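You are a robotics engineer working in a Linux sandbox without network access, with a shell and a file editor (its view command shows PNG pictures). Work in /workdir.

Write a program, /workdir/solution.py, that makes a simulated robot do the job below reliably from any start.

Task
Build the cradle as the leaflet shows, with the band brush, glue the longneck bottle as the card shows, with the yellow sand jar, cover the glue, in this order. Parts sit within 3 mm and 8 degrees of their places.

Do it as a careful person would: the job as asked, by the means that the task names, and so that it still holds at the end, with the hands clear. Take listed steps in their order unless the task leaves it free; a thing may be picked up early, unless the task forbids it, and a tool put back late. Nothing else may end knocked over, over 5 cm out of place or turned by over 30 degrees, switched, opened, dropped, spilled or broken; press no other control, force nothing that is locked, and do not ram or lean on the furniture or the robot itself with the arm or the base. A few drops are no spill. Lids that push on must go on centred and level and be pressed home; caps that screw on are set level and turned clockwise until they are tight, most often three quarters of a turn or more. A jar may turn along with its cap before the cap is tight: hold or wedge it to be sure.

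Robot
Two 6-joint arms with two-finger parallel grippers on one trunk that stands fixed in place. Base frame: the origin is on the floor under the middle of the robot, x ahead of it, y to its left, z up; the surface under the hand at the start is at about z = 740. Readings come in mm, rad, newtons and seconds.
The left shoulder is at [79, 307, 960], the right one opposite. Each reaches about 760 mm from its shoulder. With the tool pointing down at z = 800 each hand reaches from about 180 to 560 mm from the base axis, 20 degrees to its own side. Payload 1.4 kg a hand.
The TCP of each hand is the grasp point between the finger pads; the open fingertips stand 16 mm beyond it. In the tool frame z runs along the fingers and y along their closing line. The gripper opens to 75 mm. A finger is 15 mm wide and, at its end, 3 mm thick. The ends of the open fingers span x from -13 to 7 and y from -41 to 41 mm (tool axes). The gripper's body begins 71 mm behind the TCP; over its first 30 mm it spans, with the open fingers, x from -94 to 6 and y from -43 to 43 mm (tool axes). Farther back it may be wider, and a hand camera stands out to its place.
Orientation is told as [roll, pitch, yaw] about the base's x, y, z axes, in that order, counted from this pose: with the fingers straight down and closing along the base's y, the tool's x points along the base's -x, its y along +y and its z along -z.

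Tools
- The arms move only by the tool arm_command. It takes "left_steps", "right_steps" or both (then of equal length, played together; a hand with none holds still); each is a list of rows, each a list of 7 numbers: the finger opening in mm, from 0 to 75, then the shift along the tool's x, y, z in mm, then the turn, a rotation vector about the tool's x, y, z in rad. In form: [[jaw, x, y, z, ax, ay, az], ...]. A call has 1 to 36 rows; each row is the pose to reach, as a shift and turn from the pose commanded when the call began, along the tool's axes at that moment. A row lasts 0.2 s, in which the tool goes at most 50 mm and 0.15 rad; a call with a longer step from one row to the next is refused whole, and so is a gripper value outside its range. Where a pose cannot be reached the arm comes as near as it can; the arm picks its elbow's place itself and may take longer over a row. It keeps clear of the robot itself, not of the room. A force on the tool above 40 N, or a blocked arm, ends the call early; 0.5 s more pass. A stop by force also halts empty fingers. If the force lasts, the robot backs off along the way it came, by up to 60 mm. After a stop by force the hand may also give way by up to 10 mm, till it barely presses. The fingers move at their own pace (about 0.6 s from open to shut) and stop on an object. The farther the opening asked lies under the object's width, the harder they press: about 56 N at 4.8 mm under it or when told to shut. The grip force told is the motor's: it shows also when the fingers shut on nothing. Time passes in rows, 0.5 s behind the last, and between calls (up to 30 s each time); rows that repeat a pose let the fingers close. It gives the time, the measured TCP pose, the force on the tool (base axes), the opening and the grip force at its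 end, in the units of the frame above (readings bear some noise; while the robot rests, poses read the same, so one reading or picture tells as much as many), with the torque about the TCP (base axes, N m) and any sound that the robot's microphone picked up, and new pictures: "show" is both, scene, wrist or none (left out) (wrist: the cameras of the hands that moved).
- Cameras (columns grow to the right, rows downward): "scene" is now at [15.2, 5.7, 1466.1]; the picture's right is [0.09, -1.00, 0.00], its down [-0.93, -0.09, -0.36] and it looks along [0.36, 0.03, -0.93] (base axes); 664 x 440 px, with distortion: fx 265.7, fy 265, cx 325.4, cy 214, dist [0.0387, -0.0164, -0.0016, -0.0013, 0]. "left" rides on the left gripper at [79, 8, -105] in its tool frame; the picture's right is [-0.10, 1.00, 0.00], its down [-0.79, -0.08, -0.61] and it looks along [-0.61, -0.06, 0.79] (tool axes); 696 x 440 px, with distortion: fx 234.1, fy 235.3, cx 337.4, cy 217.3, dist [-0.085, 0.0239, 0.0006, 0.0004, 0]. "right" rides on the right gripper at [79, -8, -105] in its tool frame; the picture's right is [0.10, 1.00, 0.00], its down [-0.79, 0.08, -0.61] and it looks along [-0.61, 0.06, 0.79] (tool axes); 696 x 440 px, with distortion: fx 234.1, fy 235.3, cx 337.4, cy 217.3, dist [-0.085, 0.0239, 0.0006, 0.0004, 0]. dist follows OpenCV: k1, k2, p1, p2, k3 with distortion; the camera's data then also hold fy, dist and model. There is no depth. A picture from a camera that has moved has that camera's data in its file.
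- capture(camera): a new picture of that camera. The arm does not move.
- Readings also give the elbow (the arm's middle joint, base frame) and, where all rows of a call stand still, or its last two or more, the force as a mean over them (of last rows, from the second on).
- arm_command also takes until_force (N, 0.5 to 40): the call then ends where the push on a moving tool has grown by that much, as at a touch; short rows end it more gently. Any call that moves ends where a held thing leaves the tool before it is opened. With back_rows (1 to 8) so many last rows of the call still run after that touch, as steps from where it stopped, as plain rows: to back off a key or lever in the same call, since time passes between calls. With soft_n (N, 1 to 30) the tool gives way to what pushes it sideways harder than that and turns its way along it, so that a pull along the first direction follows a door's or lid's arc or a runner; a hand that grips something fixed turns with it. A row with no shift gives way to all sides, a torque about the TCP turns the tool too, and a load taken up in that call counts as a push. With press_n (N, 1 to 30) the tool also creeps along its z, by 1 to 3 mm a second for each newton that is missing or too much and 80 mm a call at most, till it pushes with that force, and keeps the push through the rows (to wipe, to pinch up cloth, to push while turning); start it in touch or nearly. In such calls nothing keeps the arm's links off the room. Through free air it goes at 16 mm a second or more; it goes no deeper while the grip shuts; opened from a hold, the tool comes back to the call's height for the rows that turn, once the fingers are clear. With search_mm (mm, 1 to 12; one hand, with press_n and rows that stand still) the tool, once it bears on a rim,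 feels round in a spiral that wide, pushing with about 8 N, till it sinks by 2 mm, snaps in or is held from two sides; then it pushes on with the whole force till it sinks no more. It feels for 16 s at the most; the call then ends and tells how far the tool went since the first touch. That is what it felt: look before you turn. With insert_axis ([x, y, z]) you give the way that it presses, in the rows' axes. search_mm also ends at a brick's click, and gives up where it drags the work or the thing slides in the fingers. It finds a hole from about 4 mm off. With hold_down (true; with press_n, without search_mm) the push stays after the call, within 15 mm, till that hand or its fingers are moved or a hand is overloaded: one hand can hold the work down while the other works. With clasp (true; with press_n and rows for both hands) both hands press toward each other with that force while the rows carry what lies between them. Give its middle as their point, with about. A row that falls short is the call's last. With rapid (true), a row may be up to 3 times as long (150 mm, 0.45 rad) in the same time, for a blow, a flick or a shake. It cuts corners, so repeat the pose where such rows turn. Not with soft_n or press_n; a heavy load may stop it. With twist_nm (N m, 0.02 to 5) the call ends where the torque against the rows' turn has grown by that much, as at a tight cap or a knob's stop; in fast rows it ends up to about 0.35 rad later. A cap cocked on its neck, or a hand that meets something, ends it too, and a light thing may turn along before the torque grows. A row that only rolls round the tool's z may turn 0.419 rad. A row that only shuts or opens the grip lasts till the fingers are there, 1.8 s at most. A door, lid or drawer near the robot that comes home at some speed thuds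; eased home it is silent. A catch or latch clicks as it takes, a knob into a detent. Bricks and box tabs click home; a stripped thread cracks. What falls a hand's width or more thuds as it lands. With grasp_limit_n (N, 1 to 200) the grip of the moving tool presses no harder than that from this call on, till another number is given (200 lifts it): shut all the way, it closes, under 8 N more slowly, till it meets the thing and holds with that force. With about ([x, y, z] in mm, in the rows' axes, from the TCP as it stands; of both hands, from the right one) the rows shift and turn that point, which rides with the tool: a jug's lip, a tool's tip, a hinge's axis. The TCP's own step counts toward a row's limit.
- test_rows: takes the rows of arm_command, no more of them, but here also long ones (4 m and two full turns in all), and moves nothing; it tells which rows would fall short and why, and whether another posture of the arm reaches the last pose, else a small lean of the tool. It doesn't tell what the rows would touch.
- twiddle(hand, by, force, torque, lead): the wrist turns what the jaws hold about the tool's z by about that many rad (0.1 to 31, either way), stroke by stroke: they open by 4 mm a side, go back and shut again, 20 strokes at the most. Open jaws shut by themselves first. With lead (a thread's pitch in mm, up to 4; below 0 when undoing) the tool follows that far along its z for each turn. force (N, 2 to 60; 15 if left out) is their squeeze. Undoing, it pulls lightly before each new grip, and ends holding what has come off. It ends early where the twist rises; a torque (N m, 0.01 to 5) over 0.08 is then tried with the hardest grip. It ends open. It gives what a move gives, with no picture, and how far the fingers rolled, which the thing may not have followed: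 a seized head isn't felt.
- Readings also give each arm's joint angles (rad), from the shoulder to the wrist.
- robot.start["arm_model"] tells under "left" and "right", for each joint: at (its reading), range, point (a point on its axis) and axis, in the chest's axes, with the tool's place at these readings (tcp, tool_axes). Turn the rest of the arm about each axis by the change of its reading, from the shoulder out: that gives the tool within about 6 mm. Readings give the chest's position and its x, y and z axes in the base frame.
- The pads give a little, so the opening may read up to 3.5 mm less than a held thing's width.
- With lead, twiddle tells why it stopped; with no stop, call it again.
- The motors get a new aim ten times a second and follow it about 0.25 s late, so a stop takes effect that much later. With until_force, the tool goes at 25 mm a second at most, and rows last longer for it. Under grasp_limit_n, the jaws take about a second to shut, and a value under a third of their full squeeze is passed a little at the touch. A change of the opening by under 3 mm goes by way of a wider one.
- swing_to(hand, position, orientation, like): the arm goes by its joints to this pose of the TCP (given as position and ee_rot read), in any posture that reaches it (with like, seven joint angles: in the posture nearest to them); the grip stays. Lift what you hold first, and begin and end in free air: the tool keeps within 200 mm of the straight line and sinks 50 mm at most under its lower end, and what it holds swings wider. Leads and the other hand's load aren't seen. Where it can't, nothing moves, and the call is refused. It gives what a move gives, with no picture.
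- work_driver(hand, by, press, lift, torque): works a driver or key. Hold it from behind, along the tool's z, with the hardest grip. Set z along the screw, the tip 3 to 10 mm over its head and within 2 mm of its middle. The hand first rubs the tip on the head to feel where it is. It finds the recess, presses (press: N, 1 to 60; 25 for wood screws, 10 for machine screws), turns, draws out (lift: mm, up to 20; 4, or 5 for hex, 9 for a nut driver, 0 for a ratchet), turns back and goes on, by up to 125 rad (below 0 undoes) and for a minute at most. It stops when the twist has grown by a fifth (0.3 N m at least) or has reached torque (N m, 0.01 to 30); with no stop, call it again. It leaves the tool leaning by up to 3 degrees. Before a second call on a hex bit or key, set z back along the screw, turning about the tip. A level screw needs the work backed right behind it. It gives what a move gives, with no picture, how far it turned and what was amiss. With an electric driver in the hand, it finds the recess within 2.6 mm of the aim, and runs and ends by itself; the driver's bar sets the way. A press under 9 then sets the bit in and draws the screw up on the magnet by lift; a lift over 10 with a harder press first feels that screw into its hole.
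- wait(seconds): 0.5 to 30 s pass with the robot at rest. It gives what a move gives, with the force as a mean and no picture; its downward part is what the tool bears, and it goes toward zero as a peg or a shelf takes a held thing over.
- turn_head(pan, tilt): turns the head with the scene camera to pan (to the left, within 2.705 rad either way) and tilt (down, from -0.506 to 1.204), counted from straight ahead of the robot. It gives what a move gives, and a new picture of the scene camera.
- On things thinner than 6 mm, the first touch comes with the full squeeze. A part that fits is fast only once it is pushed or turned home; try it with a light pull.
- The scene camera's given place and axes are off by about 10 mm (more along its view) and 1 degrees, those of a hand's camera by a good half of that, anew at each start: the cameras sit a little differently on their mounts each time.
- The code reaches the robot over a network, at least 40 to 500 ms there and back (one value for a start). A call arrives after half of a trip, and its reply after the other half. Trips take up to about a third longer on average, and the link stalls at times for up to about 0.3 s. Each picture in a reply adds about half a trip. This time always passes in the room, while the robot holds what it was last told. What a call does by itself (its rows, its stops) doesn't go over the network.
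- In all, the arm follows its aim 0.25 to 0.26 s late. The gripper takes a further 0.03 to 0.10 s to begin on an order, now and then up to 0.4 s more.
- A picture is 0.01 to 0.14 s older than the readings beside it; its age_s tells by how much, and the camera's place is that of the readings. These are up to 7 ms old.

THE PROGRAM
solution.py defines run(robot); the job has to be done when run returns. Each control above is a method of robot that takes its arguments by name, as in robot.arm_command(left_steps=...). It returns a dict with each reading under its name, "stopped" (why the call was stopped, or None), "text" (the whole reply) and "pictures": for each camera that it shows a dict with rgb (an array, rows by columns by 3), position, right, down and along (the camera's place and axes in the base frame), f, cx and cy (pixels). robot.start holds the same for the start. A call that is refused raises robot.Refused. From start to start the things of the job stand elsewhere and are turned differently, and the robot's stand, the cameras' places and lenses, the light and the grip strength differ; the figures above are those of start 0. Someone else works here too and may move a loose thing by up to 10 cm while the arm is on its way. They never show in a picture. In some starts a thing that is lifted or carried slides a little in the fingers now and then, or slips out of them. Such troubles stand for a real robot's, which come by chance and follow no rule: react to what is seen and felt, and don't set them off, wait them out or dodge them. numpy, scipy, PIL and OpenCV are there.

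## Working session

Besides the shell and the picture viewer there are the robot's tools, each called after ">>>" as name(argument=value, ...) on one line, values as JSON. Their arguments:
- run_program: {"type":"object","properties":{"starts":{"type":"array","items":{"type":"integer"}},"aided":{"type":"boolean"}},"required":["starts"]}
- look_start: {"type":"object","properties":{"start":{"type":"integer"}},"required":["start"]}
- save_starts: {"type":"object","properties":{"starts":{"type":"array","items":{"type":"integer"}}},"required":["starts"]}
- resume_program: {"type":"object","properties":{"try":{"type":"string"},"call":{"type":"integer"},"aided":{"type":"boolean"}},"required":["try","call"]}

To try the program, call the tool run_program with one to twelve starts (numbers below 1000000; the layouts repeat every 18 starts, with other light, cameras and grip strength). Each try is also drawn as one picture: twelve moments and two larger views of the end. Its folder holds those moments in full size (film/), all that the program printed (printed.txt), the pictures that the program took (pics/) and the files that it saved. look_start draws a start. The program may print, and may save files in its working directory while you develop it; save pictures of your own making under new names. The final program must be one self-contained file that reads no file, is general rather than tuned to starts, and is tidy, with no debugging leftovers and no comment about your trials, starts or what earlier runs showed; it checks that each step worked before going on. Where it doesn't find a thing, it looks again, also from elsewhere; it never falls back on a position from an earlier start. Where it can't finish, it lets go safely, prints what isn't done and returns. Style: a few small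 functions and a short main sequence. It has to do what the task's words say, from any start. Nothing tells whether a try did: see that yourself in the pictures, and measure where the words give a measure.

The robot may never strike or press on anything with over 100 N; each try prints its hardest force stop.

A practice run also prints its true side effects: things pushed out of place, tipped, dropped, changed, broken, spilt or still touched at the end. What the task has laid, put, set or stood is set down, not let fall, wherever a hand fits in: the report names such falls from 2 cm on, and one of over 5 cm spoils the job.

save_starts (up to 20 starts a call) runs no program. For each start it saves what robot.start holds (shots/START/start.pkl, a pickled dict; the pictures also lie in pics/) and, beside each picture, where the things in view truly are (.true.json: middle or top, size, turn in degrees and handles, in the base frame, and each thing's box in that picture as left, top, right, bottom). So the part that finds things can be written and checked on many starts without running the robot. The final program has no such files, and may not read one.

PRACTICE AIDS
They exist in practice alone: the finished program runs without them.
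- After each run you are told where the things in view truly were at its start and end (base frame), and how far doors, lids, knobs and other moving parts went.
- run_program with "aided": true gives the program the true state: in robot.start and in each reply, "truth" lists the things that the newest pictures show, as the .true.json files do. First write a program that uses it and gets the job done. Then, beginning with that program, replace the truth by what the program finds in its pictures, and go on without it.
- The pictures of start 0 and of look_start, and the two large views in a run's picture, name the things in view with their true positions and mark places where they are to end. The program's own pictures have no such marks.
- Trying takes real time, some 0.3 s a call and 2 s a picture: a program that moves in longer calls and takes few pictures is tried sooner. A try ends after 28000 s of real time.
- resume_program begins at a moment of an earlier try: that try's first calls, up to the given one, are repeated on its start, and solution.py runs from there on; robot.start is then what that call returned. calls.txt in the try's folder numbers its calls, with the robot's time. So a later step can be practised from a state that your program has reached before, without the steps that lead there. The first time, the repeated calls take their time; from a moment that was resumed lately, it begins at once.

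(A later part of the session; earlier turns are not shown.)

```bash
cd /workdir && cat src/g_handle.py src/h_find.py
```

```text
# ---------------------------------------------------------------- handling things

SLIDE = np.array([2.5, 0.3, 5, 1 * DEG, 3 * DEG, 1 * DEG])


def lose(thing):
    """Notes that the thing has to be looked for, and returns the trouble to raise."""
    thing.lost = True
    return Trouble(f"the {thing.name} is not where it should be")


def slant(pose):
    """The cost of a pose of the tool whose closing line is not level."""
    return 6 * pose[2, 1] ** 2 + 9 * (pose[2, 2] > -0.2)


def near_things(arm, thing):
    """The thing and those that rest on the same support within sight."""
    support = thing.parent if isinstance(thing.parent, Thing) else thing
    return [thing] + [other for other in thing.room.frames if other is not thing and support in (other, other.parent)
                      and norm(other.place - arm.tool.place) < 260]


def refit(thing, pictures, doubt, about=None):
    """Fits a thing that has most likely stayed where it was, but may have moved by about `doubt`; tells if it was seen."""
    room = thing.room
    start = best = room.state()
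    most = 0
    for moved, order in ((0, 1), (1, 1), (1, -1)):
        room.restore(start)
        thing.doubt(doubt * max(moved, 0.1), about)
        share = np.mean([picture.fit(*thing.with_load()) for picture in pictures[::order]]) - 0.06 * moved
        if share > most:
            most, best = share, room.state()
        if most > 0.75:
            break
    room.restore(best)
    return most > 0


def placing(arm, thing, seats, lift):
    """A function that tells for a grip the strain at the handiest of these seats."""
    space = functools.cache(lambda width: Space(arm, [thing], width + 10, arm.other.sweep))

    def strain(grip):
        options = [(slant(pose), pose) for pose in seats @ grip.pose if slant(pose) < 3]
        return cheapest(options, lambda pose: space(grip.width).strain(up(7, pose), up(lift, pose)))[0]
    return strain


def gripping(arm, thing, grips, onward, lift):
    """The options of these grips and their strain, with the strain of what follows."""
    space = functools.cache(lambda opening: Space(arm, [thing] * (thing.solid is BED), opening))
    pose, lying = thing.pose, thing is not arm.other.held

    def strain(grip):
        tool = pose @ grip.pose
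        cost = space(grip.opening).strain(tool, tool @ shift(z=-50), up(lift, tool))
        return cost + (cost < np.inf and onward(grip))
    return [(grip.cost + cost, grip) for grip in grips if (cost := lying * slant(pose @ grip.pose)) < 3], strain


def grasp(arm, thing, grips, onward=lambda grip: 0, lift=0):
    """Shuts the fingers on a thing, looking at it on the way."""
    def choose():
        return easiest(*gripping(arm, thing, grips, onward, lift), f"grip the {thing.name}")

    grip = choose()
    views = [(-rise / 5 - jaw / 3, (jaw, up(rise, thing.pose @ grip.pose @ shift(z=-50)))) for rise in (0, 20, 40) for jaw in (75, grip.opening)]
    arm.jaw, pose = easiest(views, lambda view: Space(arm, opening=view[0]).strain(view[1]), f"come near the {thing.name}")
    travel(arm, pose)
    picture = arm.look()
    picture.fit(*near_things(arm, thing))
    if not refit(thing, [picture], spread(4, 2, 2, 4)):
        raise lose(thing)
    grip = choose()
    arm.jaw = grip.opening
    travel(arm, thing.pose @ grip.pose @ shift(z=-45))
    if not arm.look().fit(thing):
        raise lose(thing)
    arm.slide(thing.pose @ grip.pose @ shift(z=-35), thing.pose @ grip.pose, pace=0.15)
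    arm.look().fit(thing)
    arm.trim(thing.pose @ grip.pose, loose=arm.tool.pose[:3, 2], within=0.9)
    arm.grip(0, grasp_limit_n=50)
    if arm.opening < 1 or abs(arm.opening - grip.width + 1) > 4:
        raise lose(thing)


def take(arm, thing, lift=0):
    thing.attach(arm.tool)
    thing.doubt(spread(1, 1, 1, 1.5), arm.tool)
    arm.held = thing
    if lift:
        arm.slide(up(lift, arm.tool.pose))


def let_go(arm, back=45):
    """Stops pushing, opens the fingers and draws them back."""
    arm.held = None
    arm.follow([arm.angles])
    arm.jaw = min(75, arm.opening + 13)
    arm.send(arm.steps([arm.angles] * 4))
    arm.slide(arm.tool.pose @ shift(z=-back), pace=0.3, margin=-0.08)
    arm.haven = None


def release(arm, support):
    arm.held.attach(support)
    arm.held.doubt(spread(1.5, 3, 2, 1.5))
    let_go(arm)


def hand_over(giver, onward):
    """Passes the held thing to the other hand in the air."""
    thing, taker, readings, space = giver.held, giver.other, giver.joints.readings, Space(giver)
    costs = {id(grip): onward(grip) for grip in thing.grips}
    useful = [grip._replace(cost=grip.cost + costs[id(grip)]) for grip in thing.grips if costs[id(grip)] < np.inf]

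    def strain(pose):
        cost = space.strain(pose, pose @ shift(z=-60))
        if cost < np.inf:
            giver.joints.readings = giver.solve(pose) - giver.joints.local
            cost += cheapest(*gripping(taker, thing, useful, lambda grip: 0, 0))[0]
            giver.joints.readings = readings
        return cost

    offers = [(0, shift(410, 0, 980) @ rz(-giver.side * way) @ ry(-lean) @ rz(spin) @ DOWN)
              for way in (50, 90) for lean in (50, 80) for spin in range(-135, 136, 45)]
    travel(giver, easiest(offers, strain, f"hand the {thing.name} over"))
    thing.doubt(SLIDE / 2, giver.tool)
    grasp(taker, thing, useful)
    take(taker, thing)
    let_go(giver, 55)
    park(giver)


def fetch(thing, seats, *arms, lift=35):
    """Gets the thing into one of these hands, held so that it can go to one of the seats; returns that arm."""
    for arm in arms:
        if arm.held is thing:
            return arm
    onward = {arm: placing(arm, thing, np.array(seats), lift) for arm in arms}
    plans = [(0, (arm, thing.grips, onward[arm])) for arm in arms] + [(15, (arm.other, thing.spare, lambda grip: 0)) for arm in arms]
    if arms[0].other.held is thing:
        arm, grips = arms[0].other, thing.spare
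    else:
        arm, grips, then = easiest(plans, lambda plan: cheapest(*gripping(plan[0], thing, *plan[1:], lift))[0], f"pick the {thing.name} up")
        grasp(arm, thing, grips, then, lift)
        take(arm, thing, lift)
    if grips is thing.grips:
        return arm
    hand_over(arm, onward[arm.other])
    return arm.other


def measure(arm, support):
    """Finds where the held thing is against its support, from both hands' cameras."""
    pictures = [arm.look(), arm.other.look()]
    if not refit(support, pictures, spread(3, 0.1, 0.1, 1)):
        raise lose(support)
    if not refit(arm.held, pictures, SLIDE, arm.tool):
        raise Trouble(f"the {arm.held.name} is not seen in the hand")
    return pictures[0]


def bring(arm, support, seats, hover):
    """Carries the held thing near the handiest of its seats, with the other hand watching; returns that seat."""
    thing, grip = arm.held, inv(arm.held.local)
    space, base = Space(arm, [thing], arm.opening + 10, arm.other.sweep), support.pose
    seat = easiest([(slant(base @ seat @ grip), seat) for seat in seats],
                   lambda seat: space.strain(base @ hover @ seat @ grip, up(7, base @ seat @ grip)), f"bring the {thing.name}")
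    travel(arm, base @ hover @ seat @ grip)
    with contextlib.suppress(NoWay):
        face(arm.other, thing, arm.tool.pose[:3, 1])
    return seat


def put_down(arm, support, seats):
    """Sets the held thing down in the handiest of these seats."""
    thing = arm.held

    def at(seat, height):
        return up(height, support.pose @ seat @ inv(thing.local))

    space = Space(arm, [thing], arm.opening + 10)
    seat = easiest([(slant(at(seat, 0)) + seat[2, 3] / 2, seat) for seat in seats],
                   lambda seat: space.strain(at(seat, 3), at(seat, 40)), f"put the {thing.name} down")
    travel(arm, at(seat, 40))
    picture = arm.look()
    picture.fit(support)
    refit(thing, [picture], SLIDE, arm.tool)
    arm.slide(at(seat, 10))
    arm.trim(at(seat, 10))
    arm.slide(at(seat, -1), pace=0.06)
    release(arm, support)


def room_at(bench, space, thing, pose):
    """How far a thing in this pose is from the table's edges and from what else is in the space."""
    points, reach = apply(pose, thing.solid.points), norm(thing.solid.points, axis=1).max()
    return min(space.distances(points).min(), ((pose[:2, 3] - bench.table_corners) * [[1], [-1]]).min() - 0.6 * reach - 10)


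def put_aside(bench, arm):
    """Sets the held thing down on a free spot of the table, away from the cradle's site."""
    thing, space = arm.held, Space(arm, [bench.table])

    def cost(pose):
        from_site = norm(apply(inv(bench.site) @ pose, thing.solid.points)[:, :2], axis=1).min()
        return norm((pose - thing.pose)[:2, 3]) - 8 * min(room_at(bench, space, thing, pose), from_site - 150, 35)

    poses = [shift(x, y * arm.side, TABLE) @ rz(yaw) @ rest for x in range(230, 501, 30) for y in range(-30, 451, 30)
             for yaw in range(0, 360, 90) for rest in thing.rests[:2]]
    poses = [pose @ twin for pose in sorted(poses, key=cost)[:32] for twin in (ROLLED if thing is bench.crank else thing.twins)]
    put_down(arm, bench.table, [up(TABLE + gap - apply(pose, thing.solid.edges[:, 0])[:, 2].min(), pose) for pose in poses for gap in (0, 5)])
    thing.lost = True

# ---------------------------------------------------------------- finding things

SURE = 0.35
BRUSH_REST = shift(-42.4, -45, 25.3)


def look_round(bench, pan):
    data = bench.robot.turn_head(pan=pan, tilt=1.05)["pictures"]["scene"]
    pose = shift(*data["position"])
    pose[:3, :3] = Rotation.from_matrix(np.c_[data["right"], data["down"], data["along"]]).as_matrix()
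    bench.head.assume(None, pose, spread(10, 15, 1, 1))
    return Picture(bench.head, data)


def see_table(bench, picture):
    """Finds the edges of the blue table top, and takes all beyond its left edge for a wall."""
    mask = cv2.morphologyEx(np.uint8(picture.mask("blue")), cv2.MORPH_OPEN, np.ones((5, 5)))
    if mask.sum() < 2000:
        raise Trouble("the table is not seen")
    eye = picture.camera.place
    places = eye + picture.rays(np.argwhere(mask)[:, ::-1]) * (TABLE - eye[2])
    bench.table_corners = np.percentile(places[:, :2], (0.5, 99.5), axis=0)
    bench.fixtures.solid += block(-200, 2000, bench.table_corners[1, 1], 2000, 0, 2000).unmarked()


def from_above(thing, rest):
    """Short pieces of the edges that a resting thing and its load show from above, and their patches."""
    parts = [(part, rest @ inv(thing.pose) @ part.pose) for part in thing.with_load()]
    edges = []
    for part, pose in parts:
        facing = part.solid.edges[:, 2:] @ pose[2, :3]
        edges += list(apply(pose, part.solid.edges[(facing.max(1) > 0.01) & ((facing.min(1) <= 0.01) | part.solid.sharp), :2]))
    starts, ends = np.array(edges).transpose(1, 0, 2)
    lengths = norm(ends - starts, axis=1)
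    marks = np.linspace(0, lengths.sum(), 70, endpoint=False)
    which = np.searchsorted(lengths.cumsum(), marks)
    along = unit(ends - starts)[which]
    points = ends[which] - along * (lengths.cumsum()[which] - marks)[:, None]
    return points, points + along, [(colour, apply(pose, spots)) for part, pose in parts for colour, spots in part.patches]


def placed(places, points):
    """The points for each place on the table, given as x, y and yaw."""
    (x, y, z), (ahead, left, yaw) = np.atleast_3d(np.float32(points).T), np.array(places.T, np.float32, order="C")
    cos, sin = np.cos(yaw), np.sin(yaw)
    return np.array(np.broadcast_arrays(ahead + cos * x - sin * y, left + sin * x + cos * y, TABLE + z)).T


def settle(picture, rays, starts, ends, patches):
    """Throws many copies of a shape onto these lines of sight and lets the best of them climb; returns scores and places."""
    def rate(places, blur):
        if len(places) > 800:
            return np.concatenate([rate(half, blur) for half in np.array_split(places, 2)])
        pixels = picture.pixels(placed(places, starts))
        normals = (picture.pixels(placed(places, ends)) - pixels)[..., ::-1] * np.float32([1, -1])
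        colours = np.mean([picture.colour_share(colour, placed(places, spots)) for colour, spots in patches], 0)
        return picture.edge_score(pixels, normals, blur) * (0.15 + colours ** 2)

    eye, places = picture.camera.place, np.c_[np.zeros((12000, 2)), RANDOM.uniform(0, 2 * np.pi, 12000)]
    spots = placed(places, RANDOM.choice(patches[0][1], (len(places), 1)))[:, 0]
    places[:, :2] = (eye + RANDOM.choice(rays, len(places)) * (spots[:, 2:] - eye[2]) - spots)[:, :2]
    step = (eye[2] - TABLE) / picture.focus[0] / np.array([1, 1, norm(starts[:, :2], axis=1).mean()])
    scores = rate(places, 8) + rate(places, 4)
    for blur, keep in ((8, 900), (4, 600), (4, 400), (4, 300), (2, 200), (2, 150), (1, 100), (1, 100)):
        places = places[np.argsort(-scores)[:keep], None] + RANDOM.normal(size=(keep, 10, 3)) * step * np.linspace(0, blur, 10)[:, None]
        scores = rate(places.reshape(-1, 3), blur).reshape(keep, -1)
        places, scores = places[range(keep), scores.argmax(1)], scores.max(1)
    return zip(scores, places)


def likely_poses(bench, picture, thing, corners, apart, height=0):
    """Where a thing may lie between these corners, best first, and this far apart."""
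    eye, (colour, spots) = picture.camera.place, thing.patches[0]
    known = bench.room.triangles(but=(bench.bed, bench.parts_tray, bench.bottle_tray, *thing.with_load())) - eye

    def open_rays(pixels):
        """The lines of sight that reach the table between the corners and meet no known thing."""
        rays = picture.rays(pixels) if len(pixels) else np.zeros((0, 3))
        sights = rays * (TABLE + 1 - eye[2])
        places = (eye + sights)[:, :2]
        return rays[((places > corners[0]) & (places < corners[1])).all(1) & ~hidden(sights, known)]

    rays = open_rays(RANDOM.permutation(np.argwhere(picture.mask(colour)))[:12000, ::-1])
    tries = [(score, shift(x, y, TABLE) @ turn(2, yaw) @ rest) for rest in up(height, thing.rests) if len(rays)
             for score, (x, y, yaw) in settle(picture, rays, *from_above(thing, rest))]
    poses = []
    for score, pose in sorted(tries, key=lambda entry: -entry[0]):
        if (score > 0.15 and len(poses) < 5 and all(misfit(thing, pose, other) > apart for other in poses)
                and len(open_rays(picture.pixels(apply(pose, spots)))) > 0.4 * len(spots)):
            poses.append(pose)
            SCORES.append(round(score, 2))  # DEBUG
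    return poses


def misfit(thing, pose, other):
    """How far apart two poses of a thing are, unless it looks the same in them."""
    points = thing.solid.points[::len(thing.solid.points) // 20 + 1]
    return norm((pose @ thing.twins - other) @ np.c_[points, np.ones(len(points))].T, axis=1).mean(1).min()
SCORES = []  # DEBUG


def agreement(picture, thing):
    """Fits a thing and its load to the picture, and tells how well edges and colours then agree (0 to 1)."""
    parts = thing.with_load()
    share = picture.fit(*parts) and picture.weakest_half
    colours = [picture.colour_share(colour, apply(part.pose, spots)) for part in parts for colour, spots in part.patches]
    eye, points = picture.camera.place, apply(thing.pose, thing.solid.points) + 8 * UP
    in_view = (picture.shows(picture.pixels(points)) & ~hidden(points - eye, thing.room.triangles(but=parts) - eye)).mean()
    print('   agreement', thing.name, round(share, 2), np.round(colours, 1), round(in_view, 2), thing.place.round())  # DEBUG
    return share * (0.3 + 0.7 * np.mean(colours)) * min(1, in_view / 0.8) ** 2


def bring_to_rest(bench, picture, thing):
    """Moves a thing along its line of sight, which one picture leaves in doubt, until it touches what is under it."""
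    space, points = Space(bench.left, [thing]), apply(thing.pose, thing.solid.points)
    steps = np.outer(np.arange(-14, 15), unit(thing.place - picture.camera.place))
    thing.local = shift(*min(steps, key=lambda step: abs(space.distances(points + step).min()) + norm(step) / 3)) @ thing.local
    thing.doubt(spread(2, 2, 2, 1))


def spot(bench, picture, thing):
    """Finds a thing in a close picture, where it is thought to be or near there; tells if it did."""
    thing.attach(None)
    start = best = bench.room.state()
    most, guess, near = SURE, thing.pose, thing.place[:2] + [[-150], [150]]
    for height in [0] if thing.slack is FLAT else [2, 18, 40]:
        for pose in [guess] * (height < 9) + likely_poses(bench, picture, thing, near, 10, height):
            thing.assume(None, pose, thing.slack)
            score = agreement(picture, thing) - height / 500
            if score > most:
                most, best = score, bench.room.state()
            bench.room.restore(start)
        if most > 0.6:
            break
    bench.room.restore(best)
    if most > SURE and thing.slack is not FLAT:
        bring_to_rest(bench, picture, thing)
    print('   spot', thing.name, round(most, 2), thing.place.round(), truth_error(thing))  # DEBUG
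    return most > SURE


def look_closely(bench, thing):
    arm = min(bench.arms, key=lambda arm: norm(thing.place - arm.foot.place) + 300 * bool(arm.held))
    park(arm.other)
    face(arm, thing, distance=260)
    return spot(bench, arm.look(), thing)


def overviews(bench):
    """Pictures of the whole table: from the head, then from the hands."""
    for pan in (0, 0.6, -0.6):
        park(*bench.arms)
        yield look_round(bench, pan)
    for (x, y, lean), arm in itertools.product(((250, 400, 0), (290, 130, 0), (430, 300, 15)), bench.arms):
        park(arm.other)
        travel(arm, shift(x, y * arm.side, 975) @ ry(-lean) @ DOWN)
        yield arm.look()


def find(bench, thing):
    """Looks for a lost thing where it was and then all over the table, until a close look shows it."""
    guesses = (pose for picture in overviews(bench) for pose in likely_poses(bench, picture, thing, bench.table_corners, 60)[:2])
    searched = [NOWHERE[:3, 3]]
    for pose in itertools.chain([thing.pose], guesses):
        if norm(pose[:3, 3] - searched, axis=1).min() > 40:
            searched.append(pose[:3, 3])
            thing.assume(None, pose, thing.slack)
            with contextlib.suppress(NoWay):
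                if look_closely(bench, thing):
                    thing.lost = False
                    return
    raise Trouble(f"the {thing.name} is not to be found")


def pack_trays(bench):
    """Expects each part in the rests that its tray has for it."""
    for part, rest in zip((*bench.cheeks, bench.stop, bench.fork, bench.guard, *bench.rollers),
                          (shift(-95, 75, 6), shift(-40, 75, 6), shift(15, 75, 6), shift(75, 75, 6),
                           shift(-62, -2, 6) @ rz(90), shift(-62, -105, 22), shift(-62, -50, 22))):
        part.assume(bench.parts_tray, rest, spread(0.5, 0.2, 0.5, 0.5))
    bench.bottle.assume(bench.bottle_tray, shift(-116, 28, 39), spread(0.7, 0.3, 0.3, 0.3))
    bench.brush.assume(bench.bottle_tray, BRUSH_REST, spread(0.7, 0.3, 0.7, 0.3))


def survey(bench):
    """Finds all things roughly from the head, and then each of them closely."""
    park(*bench.arms)
    for arm in bench.arms:
        arm.look().fit(arm.tool)
    picture = look_round(bench, 0)
    see_table(bench, picture)
    pack_trays(bench)
    things = bench.bed, bench.parts_tray, bench.bottle_tray, bench.glue_jar, bench.sand_jar, bench.crank, bench.pan
    for thing in (bench.leaflet, bench.card, *things):
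        thing.assume(None, [*likely_poses(bench, picture, thing, bench.table_corners, 30), NOWHERE][0], 2 * FLAT)
        if thing not in things and agreement(picture, thing) < SURE:
            thing.local = NOWHERE
    find(bench, bench.bed)
    for arm in bench.arms:
        park(arm.other)
        face(arm, bench.bed, unit(np.array([-1, arm.side, 1.5])), 260)
        arm.look().fit(bench.bed)
    for thing in things[1:]:
        find(bench, thing)


def glance(bench):
    """Unless a hand is busy, checks from the head that the tall things still stand where they were."""
    if bench.left.held or bench.right.held:
        return
    park(*bench.arms)
    picture = look_round(bench, 0)
    picture.fit(*bench.bed.with_load(), bench.parts_tray, bench.bottle_tray)
    for thing in (bench.leaflet, bench.card):
        refit(thing, [picture], 3 * FLAT)
    for jar in (bench.glue_jar, bench.sand_jar):
        if not jar.parent and picture.colour_share(jar.patches[0][0], apply(jar.pose, jar.patches[0][1])) < 0.3:
            find(bench, jar)
```

```bash
cd /workdir && cat src/i_build.py src/k_main.py
```

```text
# ---------------------------------------------------------------- building the cradle

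ROLLER_WAY = [shift(z=27), shift(-4, 0, 27) @ ry(6), shift(-4, 0, 19) @ ry(6), shift(1, 0, 19) @ ry(6), shift(1, 0, 15), shift(z=15)]
BOTTLE_WAY = [shift(4, 0, 22), shift(4, 0, 8), shift(2, 0, 6)]
BOTTLE_SEAT = shift(-128.6, 0, 53)
CRANK_SEAT = shift(213.3)
CRANK_PLACE = BOTTLE_SEAT @ CRANK_SEAT
BOTTLE_HOLDS = [grip for x in (30, 45, 60, 75, 90) for lean in (15, 25, 35)
                for grip in grips(shift(x), 60, [0], [-lean], ALL_ROUND, cost=(x + 40 - 2 * lean) / 12)]


def cradle_parts(bench):
    """The leaflet's steps 2 to 6: each part, its seat in the bed, and how it goes in."""
    return [(bench.cheeks[0], shift(-117.6, 0, -10), sink, (0, 34.5, 0)),
            (bench.cheeks[1], shift(-24.6, 0, -10), sink, (0, 34.5, 0)),
            (bench.rollers[1], shift(-71.1, -24, 19.7), lay, ROLLER_WAY),
            (bench.rollers[0], shift(-71.1, 24, 19.7), lay, ROLLER_WAY),
            (bench.pan, shift(42.1, 0, -10), sink, (31, 52, 0)),
            (bench.stop, shift(-136.6, 0, -10), sink, (0, 15.5, 0)),
            (bench.fork, shift(89.1, 0, -10), sink, (0, 23.7, 0)),
            (bench.guard, shift(42.1, 62.1, -10) @ rz(90), sink, (0, 37, 0)),
            (bench.bottle, BOTTLE_SEAT, lay, BOTTLE_WAY)]


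def on_table(bed):
    return shift(*bed.place[:2], TABLE + 16) @ rz(heading(bed.pose[:, 0]))


def bed_way(arm, goal):
    """Poses of the held bed from where it is to the goal, as low over the table as the other things allow."""
    bed, space = arm.held, Space(arm)
    start, rim = np.r_[bed.place[:2], heading(bed.pose[:, 0])], BED.points[BED.points[:, 2] < -1]
    turns = wrapped(heading(goal[:, 0]) - start[2])
    for attempt in range(900):
        lift = (4, 20, 36)[attempt // 300]
        corners = np.linspace(start, np.r_[goal[:2, 3], start[2] + turns - attempt % 2 * np.copysign(360, turns)], 5)
        corners[1:-1] += (RANDOM.normal(size=3) + 0.5 * RANDOM.normal(size=(3, 3))) * (40, 20, 15) * min(1, attempt % 300 / 40)
        poses = [shift(x, y, TABLE + 16 + lift) @ rz(yaw) for x, y, yaw in resample(corners, range(5), np.linspace(0, 4, 41))]
        if all(arm.solve(pose @ inv(bed.local)) is not None and space.distances(apply(pose, rim)).min() > min(lift - 1, 8)
               for pose in poses[2:]):
            print('   bed way', attempt)  # DEBUG
            return poses
    raise NoWay("no room to turn the bed")


def bed_stage(bench):
    """The pose nearest to its site that the bed can be brought to in one grip."""
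    bed, free = bench.bed, Space(bench.left, [bench.bed, bench.table])
    turns = wrapped(heading(bed.pose[:, 0]) - heading(bench.site[:, 0]))
    goals = [(0, bench.site)] + [(10 + 10 * abs(share - 0.5) + np.hypot(x, y) / 20, shift(x, y) @ bench.site @ rz(share * turns))
                                 for share in np.arange(0.2, 0.85, 0.1) for x in (-30, 0, 30) for y in (-30, 0, 30)]

    def strain(goal):
        return min(cheapest(*gripping(arm, bed, bed.grips, placing(arm, bed, goal[None], 45), 45))[0] for arm in bench.arms)

    return easiest([goal for goal in goals if room_at(bench, free, bed, goal[1]) > 3], strain, "turn the bed")


def move_bed(bench, goal):
    bed = bench.bed
    arm = fetch(bed, [goal], *bench.arms, lift=4)
    try:
        arm.slide(*[pose @ inv(bed.local) for pose in bed_way(arm, goal)], pace=0.5)
    finally:
        arm.press(on_table(bed) @ inv(bed.local), (0, 0, 0), -4 * UP)
        bed.assume(None, on_table(bed), spread(4, 0.05, 0.02, 2))
        bed.lost = True
        let_go(arm)
    if not arm.look().fit(bed):
        raise lose(bed)
    bed.lost = False


def sink(arm, bed, seat, half):
    """Sets the held part's foot, of this half size, into its slot: one corner first, then along to the slot's end, then down."""
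    thing = arm.held
    camera, grip = apply(inv(thing.pose), [arm.camera.place, arm.tool.place])
    way = np.sign(np.where(abs(grip) > 25, -grip, camera) * half)
    corner, axes = way * half, (bed.pose @ seat)[:3, :3]
    slopes = way * 5 / (2 * np.array(half) - 5) / DEG
    tilt = shift(*corner) @ rx(-slopes[1]) @ ry(slopes[0]) @ shift(*-corner)

    def goal(height, inset=0, tilt=tilt):
        return bed.pose @ seat @ shift(*(height * UP - inset * way)) @ tilt @ inv(thing.local)

    def press(pose, forces, point, height):
        for force, shake in zip(forces, (None, 4 * axes[:, 0], 4 * axes[:, 0])):
            arm.press(pose, apply(thing.local, (0, 0, 0)), axes @ force, shake)
            print('   press', height, apply(inv(bed.pose @ seat) @ thing.pose, point) - point, rel(bed.pose @ seat, thing.pose))  # DEBUG
            if apply(inv(bed.pose @ seat) @ thing.pose, point)[2] < height:
                break

    arm.slide(goal(17, 5))
    measure(arm, bed)
    arm.trim(goal(14, 5), apply(thing.local, corner))
    print('   trim', rel(goal(14, 5) @ thing.local, thing.pose))  # DEBUG
    press(goal(4, 5), [-1.5 * UP] * 2, corner, 7)
    press(goal(3, -1), [push * way - 1.5 * UP for push in (1.5, 2.3, 3.3)], np.zeros(3), 3.2 + 2.3 * way @ way)
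    press(goal(0, 0, np.eye(4)), [push * way - 2.5 * UP for push in (0.5, 0.5, 2)], np.zeros(3), 2)


def lay(arm, bed, seat, way):
    """Lays the held round thing into its bearings, by way of these offsets along the bed's axes."""
    thing, middle = arm.held, seat[:3, 3]

    def goal(offset=np.eye(4)):
        return bed.pose @ shift(*middle) @ offset @ shift(*-middle) @ seat @ inv(thing.local)

    arm.slide(goal(way[0]))
    measure(arm, bed)
    arm.trim(goal(way[0]))
    arm.slide(*map(goal, way[1:]), pace=0.06)
    arm.trim(goal(way[-1]))
    print('   trim', rel(goal(way[-1]) @ thing.local, thing.pose))  # DEBUG
    arm.slide(goal(), pace=0.06)
    if (inv(bed.pose) @ thing.pose)[2, 3] > middle[2] + 3:
        arm.press(goal(), (0, 0, 0), -1.5 * UP)
    print('   down', rel(goal() @ thing.local, thing.pose))  # DEBUG


def sits(thing, seat, within):
    """Whether the thing is this close to its seat, in any of its twin poses."""
    ends = thing.solid.points * ((1, 0, 0) if len(thing.twins) > 2 else 1)
    return norm(apply(thing.pose, ends) - apply(seat, ends), axis=1).mean() < within


def set_part(bench, thing, seat, put, how):
    """Puts a part into its seat in the bed and checks that it sits."""
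    bed, lift = bench.bed, 55 if thing is bench.bottle else 38
    glance(bench)
    seats = seat @ thing.twins
    arm = fetch(thing, bed.pose @ seats, *bench.arms, lift=lift)
    seat = bring(arm, bed, seats, shift(4, 0, lift))
    measure(arm, bed)
    put(arm, bed, seat, how)
    if not sits(thing, bed.pose @ seat, 6):
        raise Trouble(f"the {thing.name} did not go home")
    release(arm, bed)
    pictures = [arm.other.look(), arm.look()]
    refit(bed, pictures, spread(3, 0.1, 0.1, 1))
    thing.assume(bed, seat, spread(0.5, 0.3, 1, 0.5))
    if not (refit(thing, pictures, spread(3, 5, 4, 3), bed) and sits(thing, bed.pose @ seat, 3)):
        raise lose(thing)
    print('   sits', rel(bed.pose @ seat, thing.pose))  # DEBUG


def clicked(reply):
    return any(sound in str(reply.get("heard")) for sound in ("snap", "click"))


def press_crank(arm, bottle, seat):
    """Pushes the held crank into the bottle, which the other hand holds against it; tells if it clicked."""
    crank, holder, axis = arm.held, arm.other, bottle.pose[:3, 0]
    tip = crank.local[:3, 3]

    def goal(out):
        return bottle.pose @ shift(out) @ seat @ inv(crank.local)

    arm.slide(goal(17), pace=0.06)
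    arm.trim(goal(17), tip, axis, 0.5)
    print('   trim', rel(bottle.pose @ seat, crank.pose))  # DEBUG
    arm.slide(goal(4), pace=0.05)
    print('   in', rel(bottle.pose @ seat, crank.pose), tr('crank', 'longn'))  # DEBUG
    if (inv(bottle.pose @ seat) @ crank.pose)[0, 3] > 10:
        return False
    home, hold = arm.straight(goal(0), goal(0))[-1:] * 3, [holder.angles] * 3
    for force in np.arange(2, 13, 1.5):
        reply = arm.send(arm.steps(home, (tip, -force * axis)), holder.steps(hold, ((0, 0, 0), min(force, 8) * axis - 3 * UP)))
        print('   push', force, rel(bottle.pose @ seat, crank.pose), tr('crank', 'longn', 'stop'))  # DEBUG
        if clicked(reply) or reply["stopped"]:
            break
    return clicked(arm.send(arm.steps(home), holder.steps(hold))) or clicked(reply)


def set_crank(bench):
    bed, bottle, crank = bench.bed, bench.bottle, bench.crank
    if bottle.parent is crank:
        return
    glance(bench)
    seats = CRANK_SEAT @ ROLLED
    arm = fetch(crank, bottle.pose @ seats, bench.left)
    seat = bring(arm, bottle, seats, shift(35))
    measure(arm, bed)
    arm.slide(bottle.pose @ shift(24) @ seat @ inv(crank.local))
    measure(arm, bed)
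    grasp(arm.other, bottle, BOTTLE_HOLDS)
    for _ in range(3):
        measure(arm, bottle)
        if press_crank(arm, bottle, seat):
            break
        arm.slide(bottle.pose @ shift(24) @ seat @ inv(crank.local))
    else:
        raise Trouble("the crank did not click")
    crank.assume(bed, CRANK_PLACE @ rx(roll_of(inv(bed.pose) @ crank.pose)), (2, 0.4, 0.4, 0.2, 0.005, 0.005))
    bottle.assume(crank, inv(CRANK_SEAT), spread(0.5, 0.3, 0.2, 0.2))
    let_go(arm)
    let_go(arm.other)


# ---------------------------------------------------------------- the job

def choose_site(bench):
    """Where the cradle has room and both hands can work at it, and the loose things that are in the way there."""
    model = copy.deepcopy(bench, {id(bench.robot): bench.robot})
    left, bed, crank, loose = model.left, model.bed, model.crank, (bench.sand_jar, bench.crank, bench.pan)
    for part, seat, *_ in (*cradle_parts(model), (crank, CRANK_PLACE), (model.sand_jar, NOWHERE)):
        part.parent, part.local = bed, seat
    free = Space(bench.left, [bench.bed, bench.table, *loose])

    def in_the_way(site):
        return [thing for thing in loose if (abs(apply(inv(site) @ thing.pose, thing.solid.points)) < (168, 90, 99)).all(1).any()
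                or thing is bench.sand_jar and max(norm(thing.place - pose[:3, 3]) for pose in (site, bench.bed.pose)) < 195]

    def strain(site):
        bed.local = site
        cost = Space(left, [crank], 26).strain(*crank_sweep(bed))
        if cost < np.inf:
            left.sweep = list(map(left.solve, crank_sweep(bed)))
            cost += placing(left, crank, crank.pose @ shift(35) @ ROLLED, 0)(crank.grips[0])
            cost += min(cheapest(*pour_ways(model, grip.pose))[0] for grip in model.sand_jar.grips[1:3])
        print('     try', site[:2, 3], round(heading(site[:, 0])), round(cost, 1))  # DEBUG
        return max(1, cost - 6)

    sites = [shift(x, y, TABLE + 16) @ rz(yaw) for x in range(300, 451, 10) for y in range(-180, 141, 10) for yaw in range(38, 71, 4)]
    site = easiest([(30 / min(room, 30) + norm(site[:3, 3] - bench.bed.place) / 60 + 5 * len(in_the_way(site)), site)
                    for site in sites if (room := room_at(bench, free, bench.bed, site)) > 5], strain, "place the bed")
    print('   site', site[:2, 3], heading(site[:, 0]), room_at(bench, free, bench.bed, site), [t.name for t in in_the_way(site)])  # DEBUG
    return site, in_the_way(site)


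def set_bed(bench):
    """Turns the bed so that the crank will face the left hand, in stages if one grip will not do."""
    empty_hands(bench)
    glance(bench)
    bench.site, in_the_way = choose_site(bench)
    for thing in in_the_way:
        put_aside(bench, fetch(thing, thing.pose @ thing.twins, *bench.arms[thing is bench.sand_jar:]))
        find(bench, thing)
        park(*bench.arms)
    for _ in range(3):
        move_bed(bench, bed_stage(bench))
        park(*bench.arms)
        if misfit(bench.bed, bench.bed.pose, bench.site) < 12:
            return
    raise Trouble("the bed has not come to its site")


def finish(bench):
    """Leaves the bottle against its stop, the jar in its place and the hands clear."""
    hold_knob(bench, creep=0.5)
    leave_knob(bench)
    see_crank(bench)
    if not sits(bench.bottle, bench.bed.pose @ BOTTLE_SEAT, 2.5):
        raise Trouble("the bottle does not sit in its place")
    park(bench.left)
    if bench.right.held:
        put_down(bench.right, bench.table, bench.jar_home @ bench.sand_jar.twins)
    park(bench.right)


def get_clear(bench):
    """Draws both hands back from their work, and sees what they still hold."""
    for arm in sorted(bench.arms, key=lambda arm: bool(arm.held)):
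        thing, haven, arm.haven = arm.held, arm.haven, None
        away = haven is not None and norm(arm.tool.place - haven[:3, 3]) > 8
        arm.rest(3)
        if thing and arm.opening < 1.2:
            thing.assume(None, shift(*thing.place[:2], TABLE) @ thing.rests[0], thing.slack)
            thing.lost, arm.held = True, None
        if arm.held:
            arm.slide(haven if away else arm.tool.pose)
            refit(thing, [arm.look()], 4 * SLIDE, arm.tool)
            thing.lost = False
        elif away:
            let_go(arm)
        arm.regain()
    park(*[arm for arm in bench.arms if not arm.held])


def empty_hands(bench):
    for arm in bench.arms:
        if arm.held:
            put_aside(bench, arm)
        park(arm)


def persist(bench, step, *arguments):
    """Does a step; after a trouble it gets clear, finds what is lost and tries again.  Tells if the step worked."""
    for attempt in range(6):
        try:
            if attempt > 0:
                get_clear(bench)
            if attempt == 3:
                empty_hands(bench)
            for thing in bench.room.frames:
                if getattr(thing, "lost", False) and step is not empty_hands:
                    find(bench, thing)
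            step(bench, *arguments)
            return True
        except (Trouble, bench.robot.Refused) as trouble:
            print("Trouble:", trouble)
            troubled(bench)  # DEBUG
    return False


def job(bench):
    return [("find the things", survey),
            ("lay out the bed", set_bed),
            *[(f"set the {part[0].name}", set_part, *part) for part in cradle_parts(bench)],
            ("press the crank in", set_crank),
            ("glue the band", glue_band),
            ("cover the glue with sand", pour_sand),
            ("clear up", finish)]


def run(robot):
    bench = Bench(robot)
    steps = job(bench)
    while steps and persist(bench, *steps[0][1:]):
        steps.pop(0)
    if steps:
        persist(bench, get_clear)
        persist(bench, empty_hands)
        print("Not done:", ", ".join(step[0] for step in steps))
```

```bash
cd /workdir && cat src/j_glue.py; cat dev/fake.py dev/fake_more.py dev/sum.py dev/mc.py
```

```text
# ---------------------------------------------------------------- turning the bottle

STROKE = 52


def at_knob(bed, crank_place, lean=8):
    return bed.pose @ shift(*apply(crank_place, (65, 27.2, 0))) @ rx(-lean) @ ry(25) @ DOWN


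def crank_sweep(bed):
    """Poses that span what the hand goes through as it turns the crank."""
    return [at_knob(bed, CRANK_PLACE @ rx(roll), lean) for roll in (0, 90, 180, 270) for lean in (8, 8 + STROKE)]


def see_crank(bench):
    picture = bench.left.look()
    picture.fit(bench.bed, bench.fork, bench.pan)
    if not refit(bench.crank, [picture], np.array([3, 1, 1, 0.4, 0.01, 0.01])):
        raise Trouble("the crank is not where it was")
    print('   crank', rel(CRANK_PLACE, bench.crank.local), truth_in_bed(bench))  # DEBUG


def follow_knob(bench):
    """Places the crank by the hand that holds its knob."""
    place = inv(bench.bed.pose) @ bench.left.tool.pose @ inv(bench.knob_grip)
    bench.crank.assume(bench.bed, shift(place[0, 3], 0, CRANK_PLACE[2, 3]) @ rx(roll_of(place)), (1, 0.4, 0.4, 0.08, 0.005, 0.005))
    print('   follow', rel(CRANK_PLACE, place))  # DEBUG
    return place[0, 3] - CRANK_PLACE[0, 3]


def hold_knob(bench, creep=2.0):
    """Pinches the crank's knob with the hand rolled back for a stroke, and pushes back a bottle that has crept."""
    arm, bed, crank = bench.left, bench.bed, bench.crank
    if arm.jaw > 0:
        arm.jaw = 32
        travel(arm, at_knob(bed, crank.local) @ shift(z=-35))
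        see_crank(bench)
    arm.grip(26)
    arm.slide(at_knob(bed, crank.local), pace=0.6)
    see_crank(bench)
    arm.trim(at_knob(bed, crank.local), loose=arm.tool.pose[:3, 2], within=0.9)
    arm.grip(0, grasp_limit_n=15)
    if abs(arm.opening - 13) > 3:
        raise Trouble("missed the crank's knob")
    bench.knob_grip = inv(crank.pose) @ arm.tool.pose
    if follow_knob(bench) > creep:
        home = bed.pose @ CRANK_PLACE @ rx(roll_of(crank.local)) @ bench.knob_grip
        for force in (1, 2, 3, 4):
            arm.press(home, (0, 0, 0), -force * bed.pose[:3, 0])
            if follow_knob(bench) < 0.3:
                break
        arm.follow([arm.angles])


def leave_knob(bench):
    if bench.left.jaw == 0:
        let_go(bench.left, 35)


def cranking(bench, start, angle, rows):
    """The way that rolls the hand which holds the knob about the bottle's axis."""
    poses = [bench.bed.pose @ CRANK_PLACE @ rx(roll) @ bench.knob_grip for roll in start - np.linspace(0, angle, rows + 1)[1:]]
    return np.array([bench.left.straight(pose, pose)[-1] for pose in poses])


def turn_bottle(bench):
    bench.left.follow(cranking(bench, roll_of(bench.crank.local), STROKE, 12), 0.5)
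    follow_knob(bench)


def widest_gap(rolls):
    rolls = np.sort(np.mod(rolls, 360))
    return np.diff(rolls, append=rolls[0] + 360).max() if len(rolls) else 360


# ---------------------------------------------------------------- glue and sand

TIP = np.array([-91.5, 0, 0])
WHITE_LINE, BLUE_BAND = 153, 184.7
BAND_MIDDLE = (WHITE_LINE + BLUE_BAND) / 2
LINE = WHITE_LINE + 4, BLUE_BAND - 4
PORTIONS, LAST_TILT = 8, 130


def neck_top(bench, along):
    """The top of the bottle's neck at this length, in the bed's axes."""
    radius = np.interp(along, (152, 162, 184.7), (18, 17, 15.2))
    return apply(inv(bench.bed.pose) @ bench.bottle.pose, (along, 0, 0)) + radius * UP


def standing(yaw, lean):
    """The pose of the brush with its tip on the origin."""
    return rz(yaw) @ ry(lean - 90) @ shift(*-TIP)


def is_wet(picture, brush):
    """Whether the dark bristles are pale with glue."""
    share = picture.colour_share("pale", apply(brush.pose, np.linspace((-87, 0, 0), (-77, 0, 0), 12)))
    print('   bristles', share)  # DEBUG
    return share > 0.4


def dip(arm, jar):
    brush, space = arm.held, Space(arm, [jar])

    def at(yaw, back, height, lean):
        return shift(*jar.place) @ rz(yaw) @ shift(-back, 0, height) @ standing(0, lean) @ inv(brush.local)

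    yaw = easiest([(0, yaw) for yaw in ALL_ROUND], lambda yaw: space.strain(at(yaw, 25, 120, 30), at(yaw, 5, 52, 15)), "dip the brush")
    travel(arm, at(yaw, 25, 120, 30))
    picture = arm.look()
    if not refit(jar, [picture], spread(5, 0.1, 0.1, 0)):
        raise lose(jar)
    arm.slide(at(yaw, 0, 110, 15), at(yaw, 5, 52, 15))
    arm.slide(at(yaw, 0, 110, 15), at(yaw, 25, 120, 30))


def zigzag(bench, stance):
    """Draws the brush to and fro along the top of the band through one stroke of the crank, and learns how it drags."""
    arm, bed, brush, roll = bench.right, bench.bed, bench.brush, roll_of(bench.crank.local)

    def at(along, height=1):
        return bed.pose @ shift(*neck_top(bench, along) + height * UP) @ stance @ inv(brush.local)

    stops = [LINE[1] - 4, *LINE, *LINE]
    arm.slide(at(stops[0], 8), at(stops[0]), pace=0.15)
    for step, (start, end) in enumerate(zip(stops, stops[1:])):
        way, push = paced(arm.straight(at(start), at(start)) + arm.straight(at(start), at(end)), 0.08), bench.pushes[step % 2]
        crank_way = cranking(bench, roll - step * STROKE / 4, STROKE / 4, len(way))
        if arm.send(arm.steps(way, (apply(brush.local, TIP), bed.pose[:3, :3] @ push)), bench.left.steps(crank_way))["stopped"]:
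            raise Trouble("a stroke of the brush was stopped")
        follow_knob(bench)
        miss = neck_top(bench, end) - apply(inv(bed.pose) @ brush.pose, TIP)
        push[:2] = np.clip(push[:2] + (0.12, 0.02) * np.clip(miss[:2], -4, 4), (-2, -0.6), (2, 0.6))
        print('   stroke', end, -miss.round(1), push.round(2))  # DEBUG
        bench.glued.append(roll_of(bench.crank.local))
    arm.slide(at(stops[0], 8))


def glue_part(bench):
    """Dips the brush and glues as much of the band as one dip is good for."""
    bed, brush, top = bench.bed, bench.brush, shift(*neck_top(bench, BAND_MIDDLE))
    seats = [top @ standing(yaw, lean) for yaw in range(-50, -19, 10) for lean in (15, 22)]
    arm = fetch(brush, bed.pose @ seats, bench.right)
    dip(arm, bench.glue_jar)
    stance = inv(top) @ bring(arm, bed, seats, shift(z=22))
    if not is_wet(measure(arm, bed), brush):
        raise Trouble("the brush took no glue")
    for _ in range(2):
        hold_knob(bench)
        zigzag(bench, stance)
    leave_knob(bench)


def glue_band(bench):
    """Glues the band all round, and lays the brush back on its rests."""
    arm, brush, tray = bench.right, bench.brush, bench.bottle_tray
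    glance(bench)
    rests = BRUSH_REST @ brush.twins
    bench.left.sweep = [bench.left.straight(pose, pose)[0] for pose in crank_sweep(bench.bed)]
    if brush.parent not in (tray, arm.tool):
        put_down(fetch(brush, tray.pose @ rests, arm), tray, rests)
    while widest_gap(bench.glued) > 21:
        if len(bench.glued) > 80:
            raise Trouble("the bottle does not turn")
        glue_part(bench)
    if arm.held:
        put_down(arm, tray, rests)


def pouring(bench, way, tilt):
    """The pose of the sand jar that is tipped over the neck; `way` is the direction of the stream and the side of the lip."""
    lip = neck_top(bench, BAND_MIDDLE - 3) + (22 + 85 * max(0, np.cos((tilt - 10) * DEG))) * UP
    return bench.bed.pose @ shift(*lip) @ rz(way[0]) @ shift(-7) @ ry(tilt) @ shift(-21.5, 0, -77.3) @ rz(way[1])


def pour_ways(bench, grip):
    """The options of pouring with the jar in this grip, and their strain."""
    space, ways = Space(bench.right, [bench.sand_jar], 46), itertools.product((-120, -105, -90, 90, 105, 120), ALL_ROUND)
    options = [(cost + abs(way[0] - 90) / 40, way) for way in ways if (cost := slant(pouring(bench, way, 90) @ grip)) < 3]
    return options, lambda way: space.strain(*[pouring(bench, way, tilt) @ grip for tilt in (LAST_TILT, 100, 60, 25)])


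def sand_in_pan(picture, pan):
    """The share of the pan's visible floor that is yellow."""
    floor, eye = apply(pan.pose, np.mgrid[-27:28:2, -48:49:2, 2:3].reshape(3, -1).T), picture.camera.place
    return picture.colour_share("yellow", floor[~hidden(floor - eye, pan.room.triangles(but=(pan, pan.parent)) - eye)])


def pick_jar(bench):
    jar = bench.sand_jar
    park(bench.left)
    costs = {round(grip.pose[2, 2], 2): cheapest(*pour_ways(bench, grip.pose))[0] for grip in jar.grips[:3]}
    print('   costs', costs)  # DEBUG
    grasp(bench.right, jar, jar.grips, lambda grip: costs[round(grip.pose[2, 2], 2)] - grip.cost, 60)
    bench.jar_home = jar.pose
    take(bench.right, jar, 60)


def pour_sand(bench):
    """Tips the jar over the band again and again, a little further each time, and turns the bottle on in between."""
    arm, jar = bench.right, bench.sand_jar
    if arm.held is not jar:
        pick_jar(bench)
    way = easiest(*pour_ways(bench, inv(jar.local)), "pour the sand")
    print('   way', way)  # DEBUG

    def at(tilt):
        return pouring(bench, way, tilt) @ inv(jar.local)

    def has_run():
        picture = arm.look()
        picture.fit(*bench.bed.with_load())
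        if not refit(jar, [picture], SLIDE, arm.tool):
            raise Trouble("the sand jar is not seen in the hand")
        print('   sand', bench.tilt, sand_in_pan(picture, bench.pan), rel(np.eye(4), jar.local))  # DEBUG
        return sand_in_pan(picture, bench.pan) > 0.17

    travel(arm, at(25), 0.5)
    hold_knob(bench)
    has_run()
    while len(bench.sanded) < PORTIONS:
        bench.tilt += (LAST_TILT - bench.tilt) / (PORTIONS - len(bench.sanded)) if bench.sanded else 2
        if bench.tilt > LAST_TILT + 1:
            raise Trouble("no sand comes out of the jar")
        arm.slide(*map(at, np.linspace(25, bench.tilt, 10)), pace=0.4)
        arm.rest(3)
        arm.slide(*map(at, np.linspace(bench.tilt, 25, 10)), pace=0.6)
        if has_run():
            bench.sanded.append(roll_of(bench.crank.local))
            turn_bottle(bench)
            hold_knob(bench)
"""kinematic stand-in: python3 dev/fake.py layouts..."""
import sys,json,pickle,os
src=open('/workdir/solution.py').read(); os.makedirs('/workdir/tmp/fake',exist_ok=True); os.chdir('/workdir/tmp/fake')
exec(src)
class Fake:
    Refused=RuntimeError
    def __init__(s,n):
        s.start=pickle.load(open(f'/workdir/shots/{n}/start.pkl','rb')); s.pics=s.start['pictures']; s.t=0
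        T=json.load(open(f'/workdir/tmp/true{n}.json'))
        if n==15: T.append(dict(name='bottle and brush tray',centre=[569,-419,761],yaw=-91))
        s.truth=s.start['truth']=T; s.cmd={}; s.m={}; s.w={}
        for h,side in(('left',1),('right',-1)):
            q=s.start[h+'_joint angles']; s.cmd[h]=np.array([-side*q[0],q[1],q[3]-np.pi/2,q[4]-np.pi/2,side*(q[5]-np.pi/2),side*q[6]]); s.m[h]=s.cmd[h].copy(); s.w[h]=75
    def reply(s):
        r=dict(stopped=None,text='',pictures=s.pics,time_s=s.t,truth=s.truth)
        for h,side in(('left',1),('right',-1)):
            a=s.m[h]; r[h+'_joint angles']=[-side*a[0],a[1],0,a[2]+np.pi/2,a[3]+np.pi/2,side*a[4]+np.pi/2,side*a[5]]; r[h+'_gripper_width']=s.w[h]; r[h+'_wrist_force']=[0,0,0]
        return r
    def arm_command(s,**k):
        for h in('left','right'):
            rows=k.get(h+'_steps')
            if not rows: continue
            arm=getattr(BENCH,h); assert len(rows)<=36; O=P=chain(s.cmd[h])[-1]
            for row in rows:
                Q=O@from_step(row[1:]); d=to_step(inv(P)@Q); assert norm(d[:3])<=50 and norm(d[3:])<=.15,d; P=Q
                s.cmd[h]=unchain(Q); c=s.cmd[h]-arm.give(s.cmd[h],None); s.m[h]=np.clip(s.m[h],c-FRICTION[0],c+FRICTION[1])
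            assert 0<=row[0]<=75
            if row[0]>0: s.w[h]=row[0]
            elif 'grasp_limit_n' in k:
                near=sorted((norm((t.pose@g.pose-arm.tool.pose)*(5,5,5,1)),g.width) for t in BENCH.room.frames if getattr(t,'grips',None) and norm(t.place-arm.tool.place)<150 for g in [*t.grips,*t.spare])
                s.w[h]=60 if arm.other.held is BENCH.crank and norm(arm.tool.place-BENCH.bottle.place)<100 else near[0][1] if near and near[0][0]<6 else 0
            n=len(rows)
        s.t+=.2*n+.75
        return s.reply()
    def swing_to(s,hand,position,orientation):
        P=shift(*position); P[:3,:3]=Rotation.from_euler('xyz',orientation).as_matrix(); s.cmd[hand]=unchain(shift(-60,-300 if hand=='left' else 300,-900)@P@DOWN); s.t+=1; return s.reply()
    def turn_head(s,**k): return s.reply()
    capture=wait=turn_head
_bi=Bench.__init__
def bi(self,robot): globals()['BENCH']=self; _bi(self,robot)
Bench.__init__=bi
def pinit(self,camera,data):
    self.camera,self.room,self.rgb=camera,camera.room,data['rgb']; self.focus=np.array([data['f']]*2); self.centre=np.array([data['cx'],data['cy']]); self.lens=np.array(data['dist']); self.size=np.array(self.rgb.shape[1::-1])
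Picture.__init__=pinit; Picture.fit=lambda *a,**k:1.0
FAKE=True
if os.path.exists('/workdir/dev/fake_more.py'): exec(open('/workdir/dev/fake_more.py').read())
for n in sys.argv[1:]:
    print('######## layout',n); LOG.clear(); run(Fake(int(n)))
_restore=restore
def restore(b,path):
    _restore(b,path); F=SPY._r
    for a in (b.left,b.right): F.cmd[a.name]=a.aim.copy(); F.m[a.name]=a.joints.readings.copy()
_give=Arm.give
Arm.give=lambda self,angles,push:_give(self,angles,None)
_ac=Fake.arm_command
def ac(s,**k):
    r=_ac(s,**k)
    if k.get('left_steps') and k.get('right_steps') and BENCH.left.held is BENCH.crank: r['heard']='snap'
    return r
Fake.arm_command=ac
_sip=sand_in_pan
def sand_in_pan(p,pan): _sip(p,pan); return float(BENCH.tilt>113)

EXTRA=json.load(open('/workdir/tmp/extra.json'))
_fi=Fake.__init__
def fi(s,n): _fi(s,n); globals()['X']=EXTRA[str(n)]
Fake.__init__=fi
def see_table(b,p): b.table_corners=np.array(X['table']); b.fixtures.solid+=block(-200,2000,b.table_corners[1,1],2000,0,2000).unmarked()
def likely_poses(b,p,th,*a):
    if th.name in X: x,y,yaw=X[th.name]; return [shift(x,y,TABLE)@rz(yaw)]
    t={t['name']:t for t in TRUTH['now']}[NAMES[th.name]]; P=shift(*t['centre'])@rz(t['yaw'])
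    return [P@rz(-90 if th is b.crank else 0)@shift(*-np.array(CENTRE[th.name]))]
def spot(b,p,th): return True
Picture.colour_share=lambda *a:1.0
Picture.weakest_half=1
SKIP=os.environ.get('SKIP','').split(',')
if 'parts' in SKIP:
    def set_part(b,th,seat,*a): th.assume(b.bed,seat,np.zeros(6))
if 'glue' in SKIP:
    _job=job
    def job(b): return _job(b)[:-3]
if 'short' in SKIP: PORTIONS=2; widest_gap=lambda r:0 if r else 360
if os.environ.get('PM'):
    def troubled(b): exec(open('/workdir/'+os.environ['PM']).read(),dict(globals(),b=b)); os._exit(0)
import sys,glob,re,itertools
for d in sorted(glob.glob(f'/workdir/runs/{int(sys.argv[1]):03d}_*')):
    if len(sys.argv)>2 and d.split('start')[1] not in sys.argv[2:]: continue
    L=open(d+'/out.txt').read().split('\n'); out=[]; step=''
    for i,l in enumerate(L):
        if l.startswith('====='): step=' '.join(l[6:].split('[')[0].replace('set_part','').split())+'@'+l.split('[')[1].split()[0]+':'
        if l.startswith('Trouble'):
            at=re.findall(r"'(\w+):",L[i+1]); at=[a for a in at if a not in('easiest','follow','slide','choose','straight','route')]
            out.append((step,re.sub(r'; the commanded.*|found |the |is | it should be','',l[9:])+'<'+'/'.join(at[-2:]))); step=''
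        if 'Error' in l or l.startswith('DROP'): out.append((step,l[:80])); step=''
    s=''
    for (st,t),g in itertools.groupby(out):
        n=len(list(g)); s+=f" {'| '+st if st else ';'} {t}{f' x{n}' if n>1 else ''}"
    print(d.split('start')[1],'FAIL' if any(l.startswith('Not done') for l in L) else 'ok',re.sub(r'END calls |\.\d+','',L[-2]),s)
def experiment(robot):
    import io
    b=Bench(robot); rng=np.random.default_rng(int(os.environ.get('SEED',1)))
    with contextlib.redirect_stdout(io.StringIO()): survey(b); set_bed(b)
    for th,seat,*_ in cradle_parts(b)+[(b.crank,CRANK_PLACE)]:
        if th.name in os.environ['WHAT'].split(',') and th not in (b.cheeks[0],b.rollers[1]):
            checkpoint(b,f'mc{os.getpid()}'); res=[]; ok=0; t0=time.process_time()
            for k in range(int(os.environ.get('N',12))):
                while True:
                    P=shift(rng.uniform(260,560),rng.uniform(-150,350) if th not in(b.crank,b.bottle) else rng.uniform(-450,200),TABLE)@rz(rng.uniform(0,360))@th.rests[-1]
                    if (abs(apply(inv(b.parts_tray.pose),P[:3,3]))[:2]<(130,150)).all(): P=up(6,P)
                    if Space(b.left,[b.fixtures,th]).distances(apply(P,th.solid.points)).min()>-1: break
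                th.assume(None,P,np.zeros(6)); seats=seat@(ROLLED if th is b.crank else th.twins)
                try:
                    with contextlib.redirect_stdout(io.StringIO()): arm=fetch(th,b.bed.pose@seats,*b.arms[:1 if th is b.crank else 2],lift=38); bring(arm,b.bed,seats,shift(35) if th is b.crank else shift(4,0,45))
                    ok+=1
                except Trouble as e: res.append(f"{P[:2,3].astype(int)} {int(heading(P[:,2 if abs(P[2,2])<.5 else 0]))} {str(e).replace('found no way to ','')[:9]}")
                restore(b,f'ck_mc{os.getpid()}.pkl')
                for a in b.arms: a.grip(75)
            print(th.name,ok,round(time.process_time()-t0),res,flush=True)
        th.assume(b.bed,seat,np.zeros(6))
```

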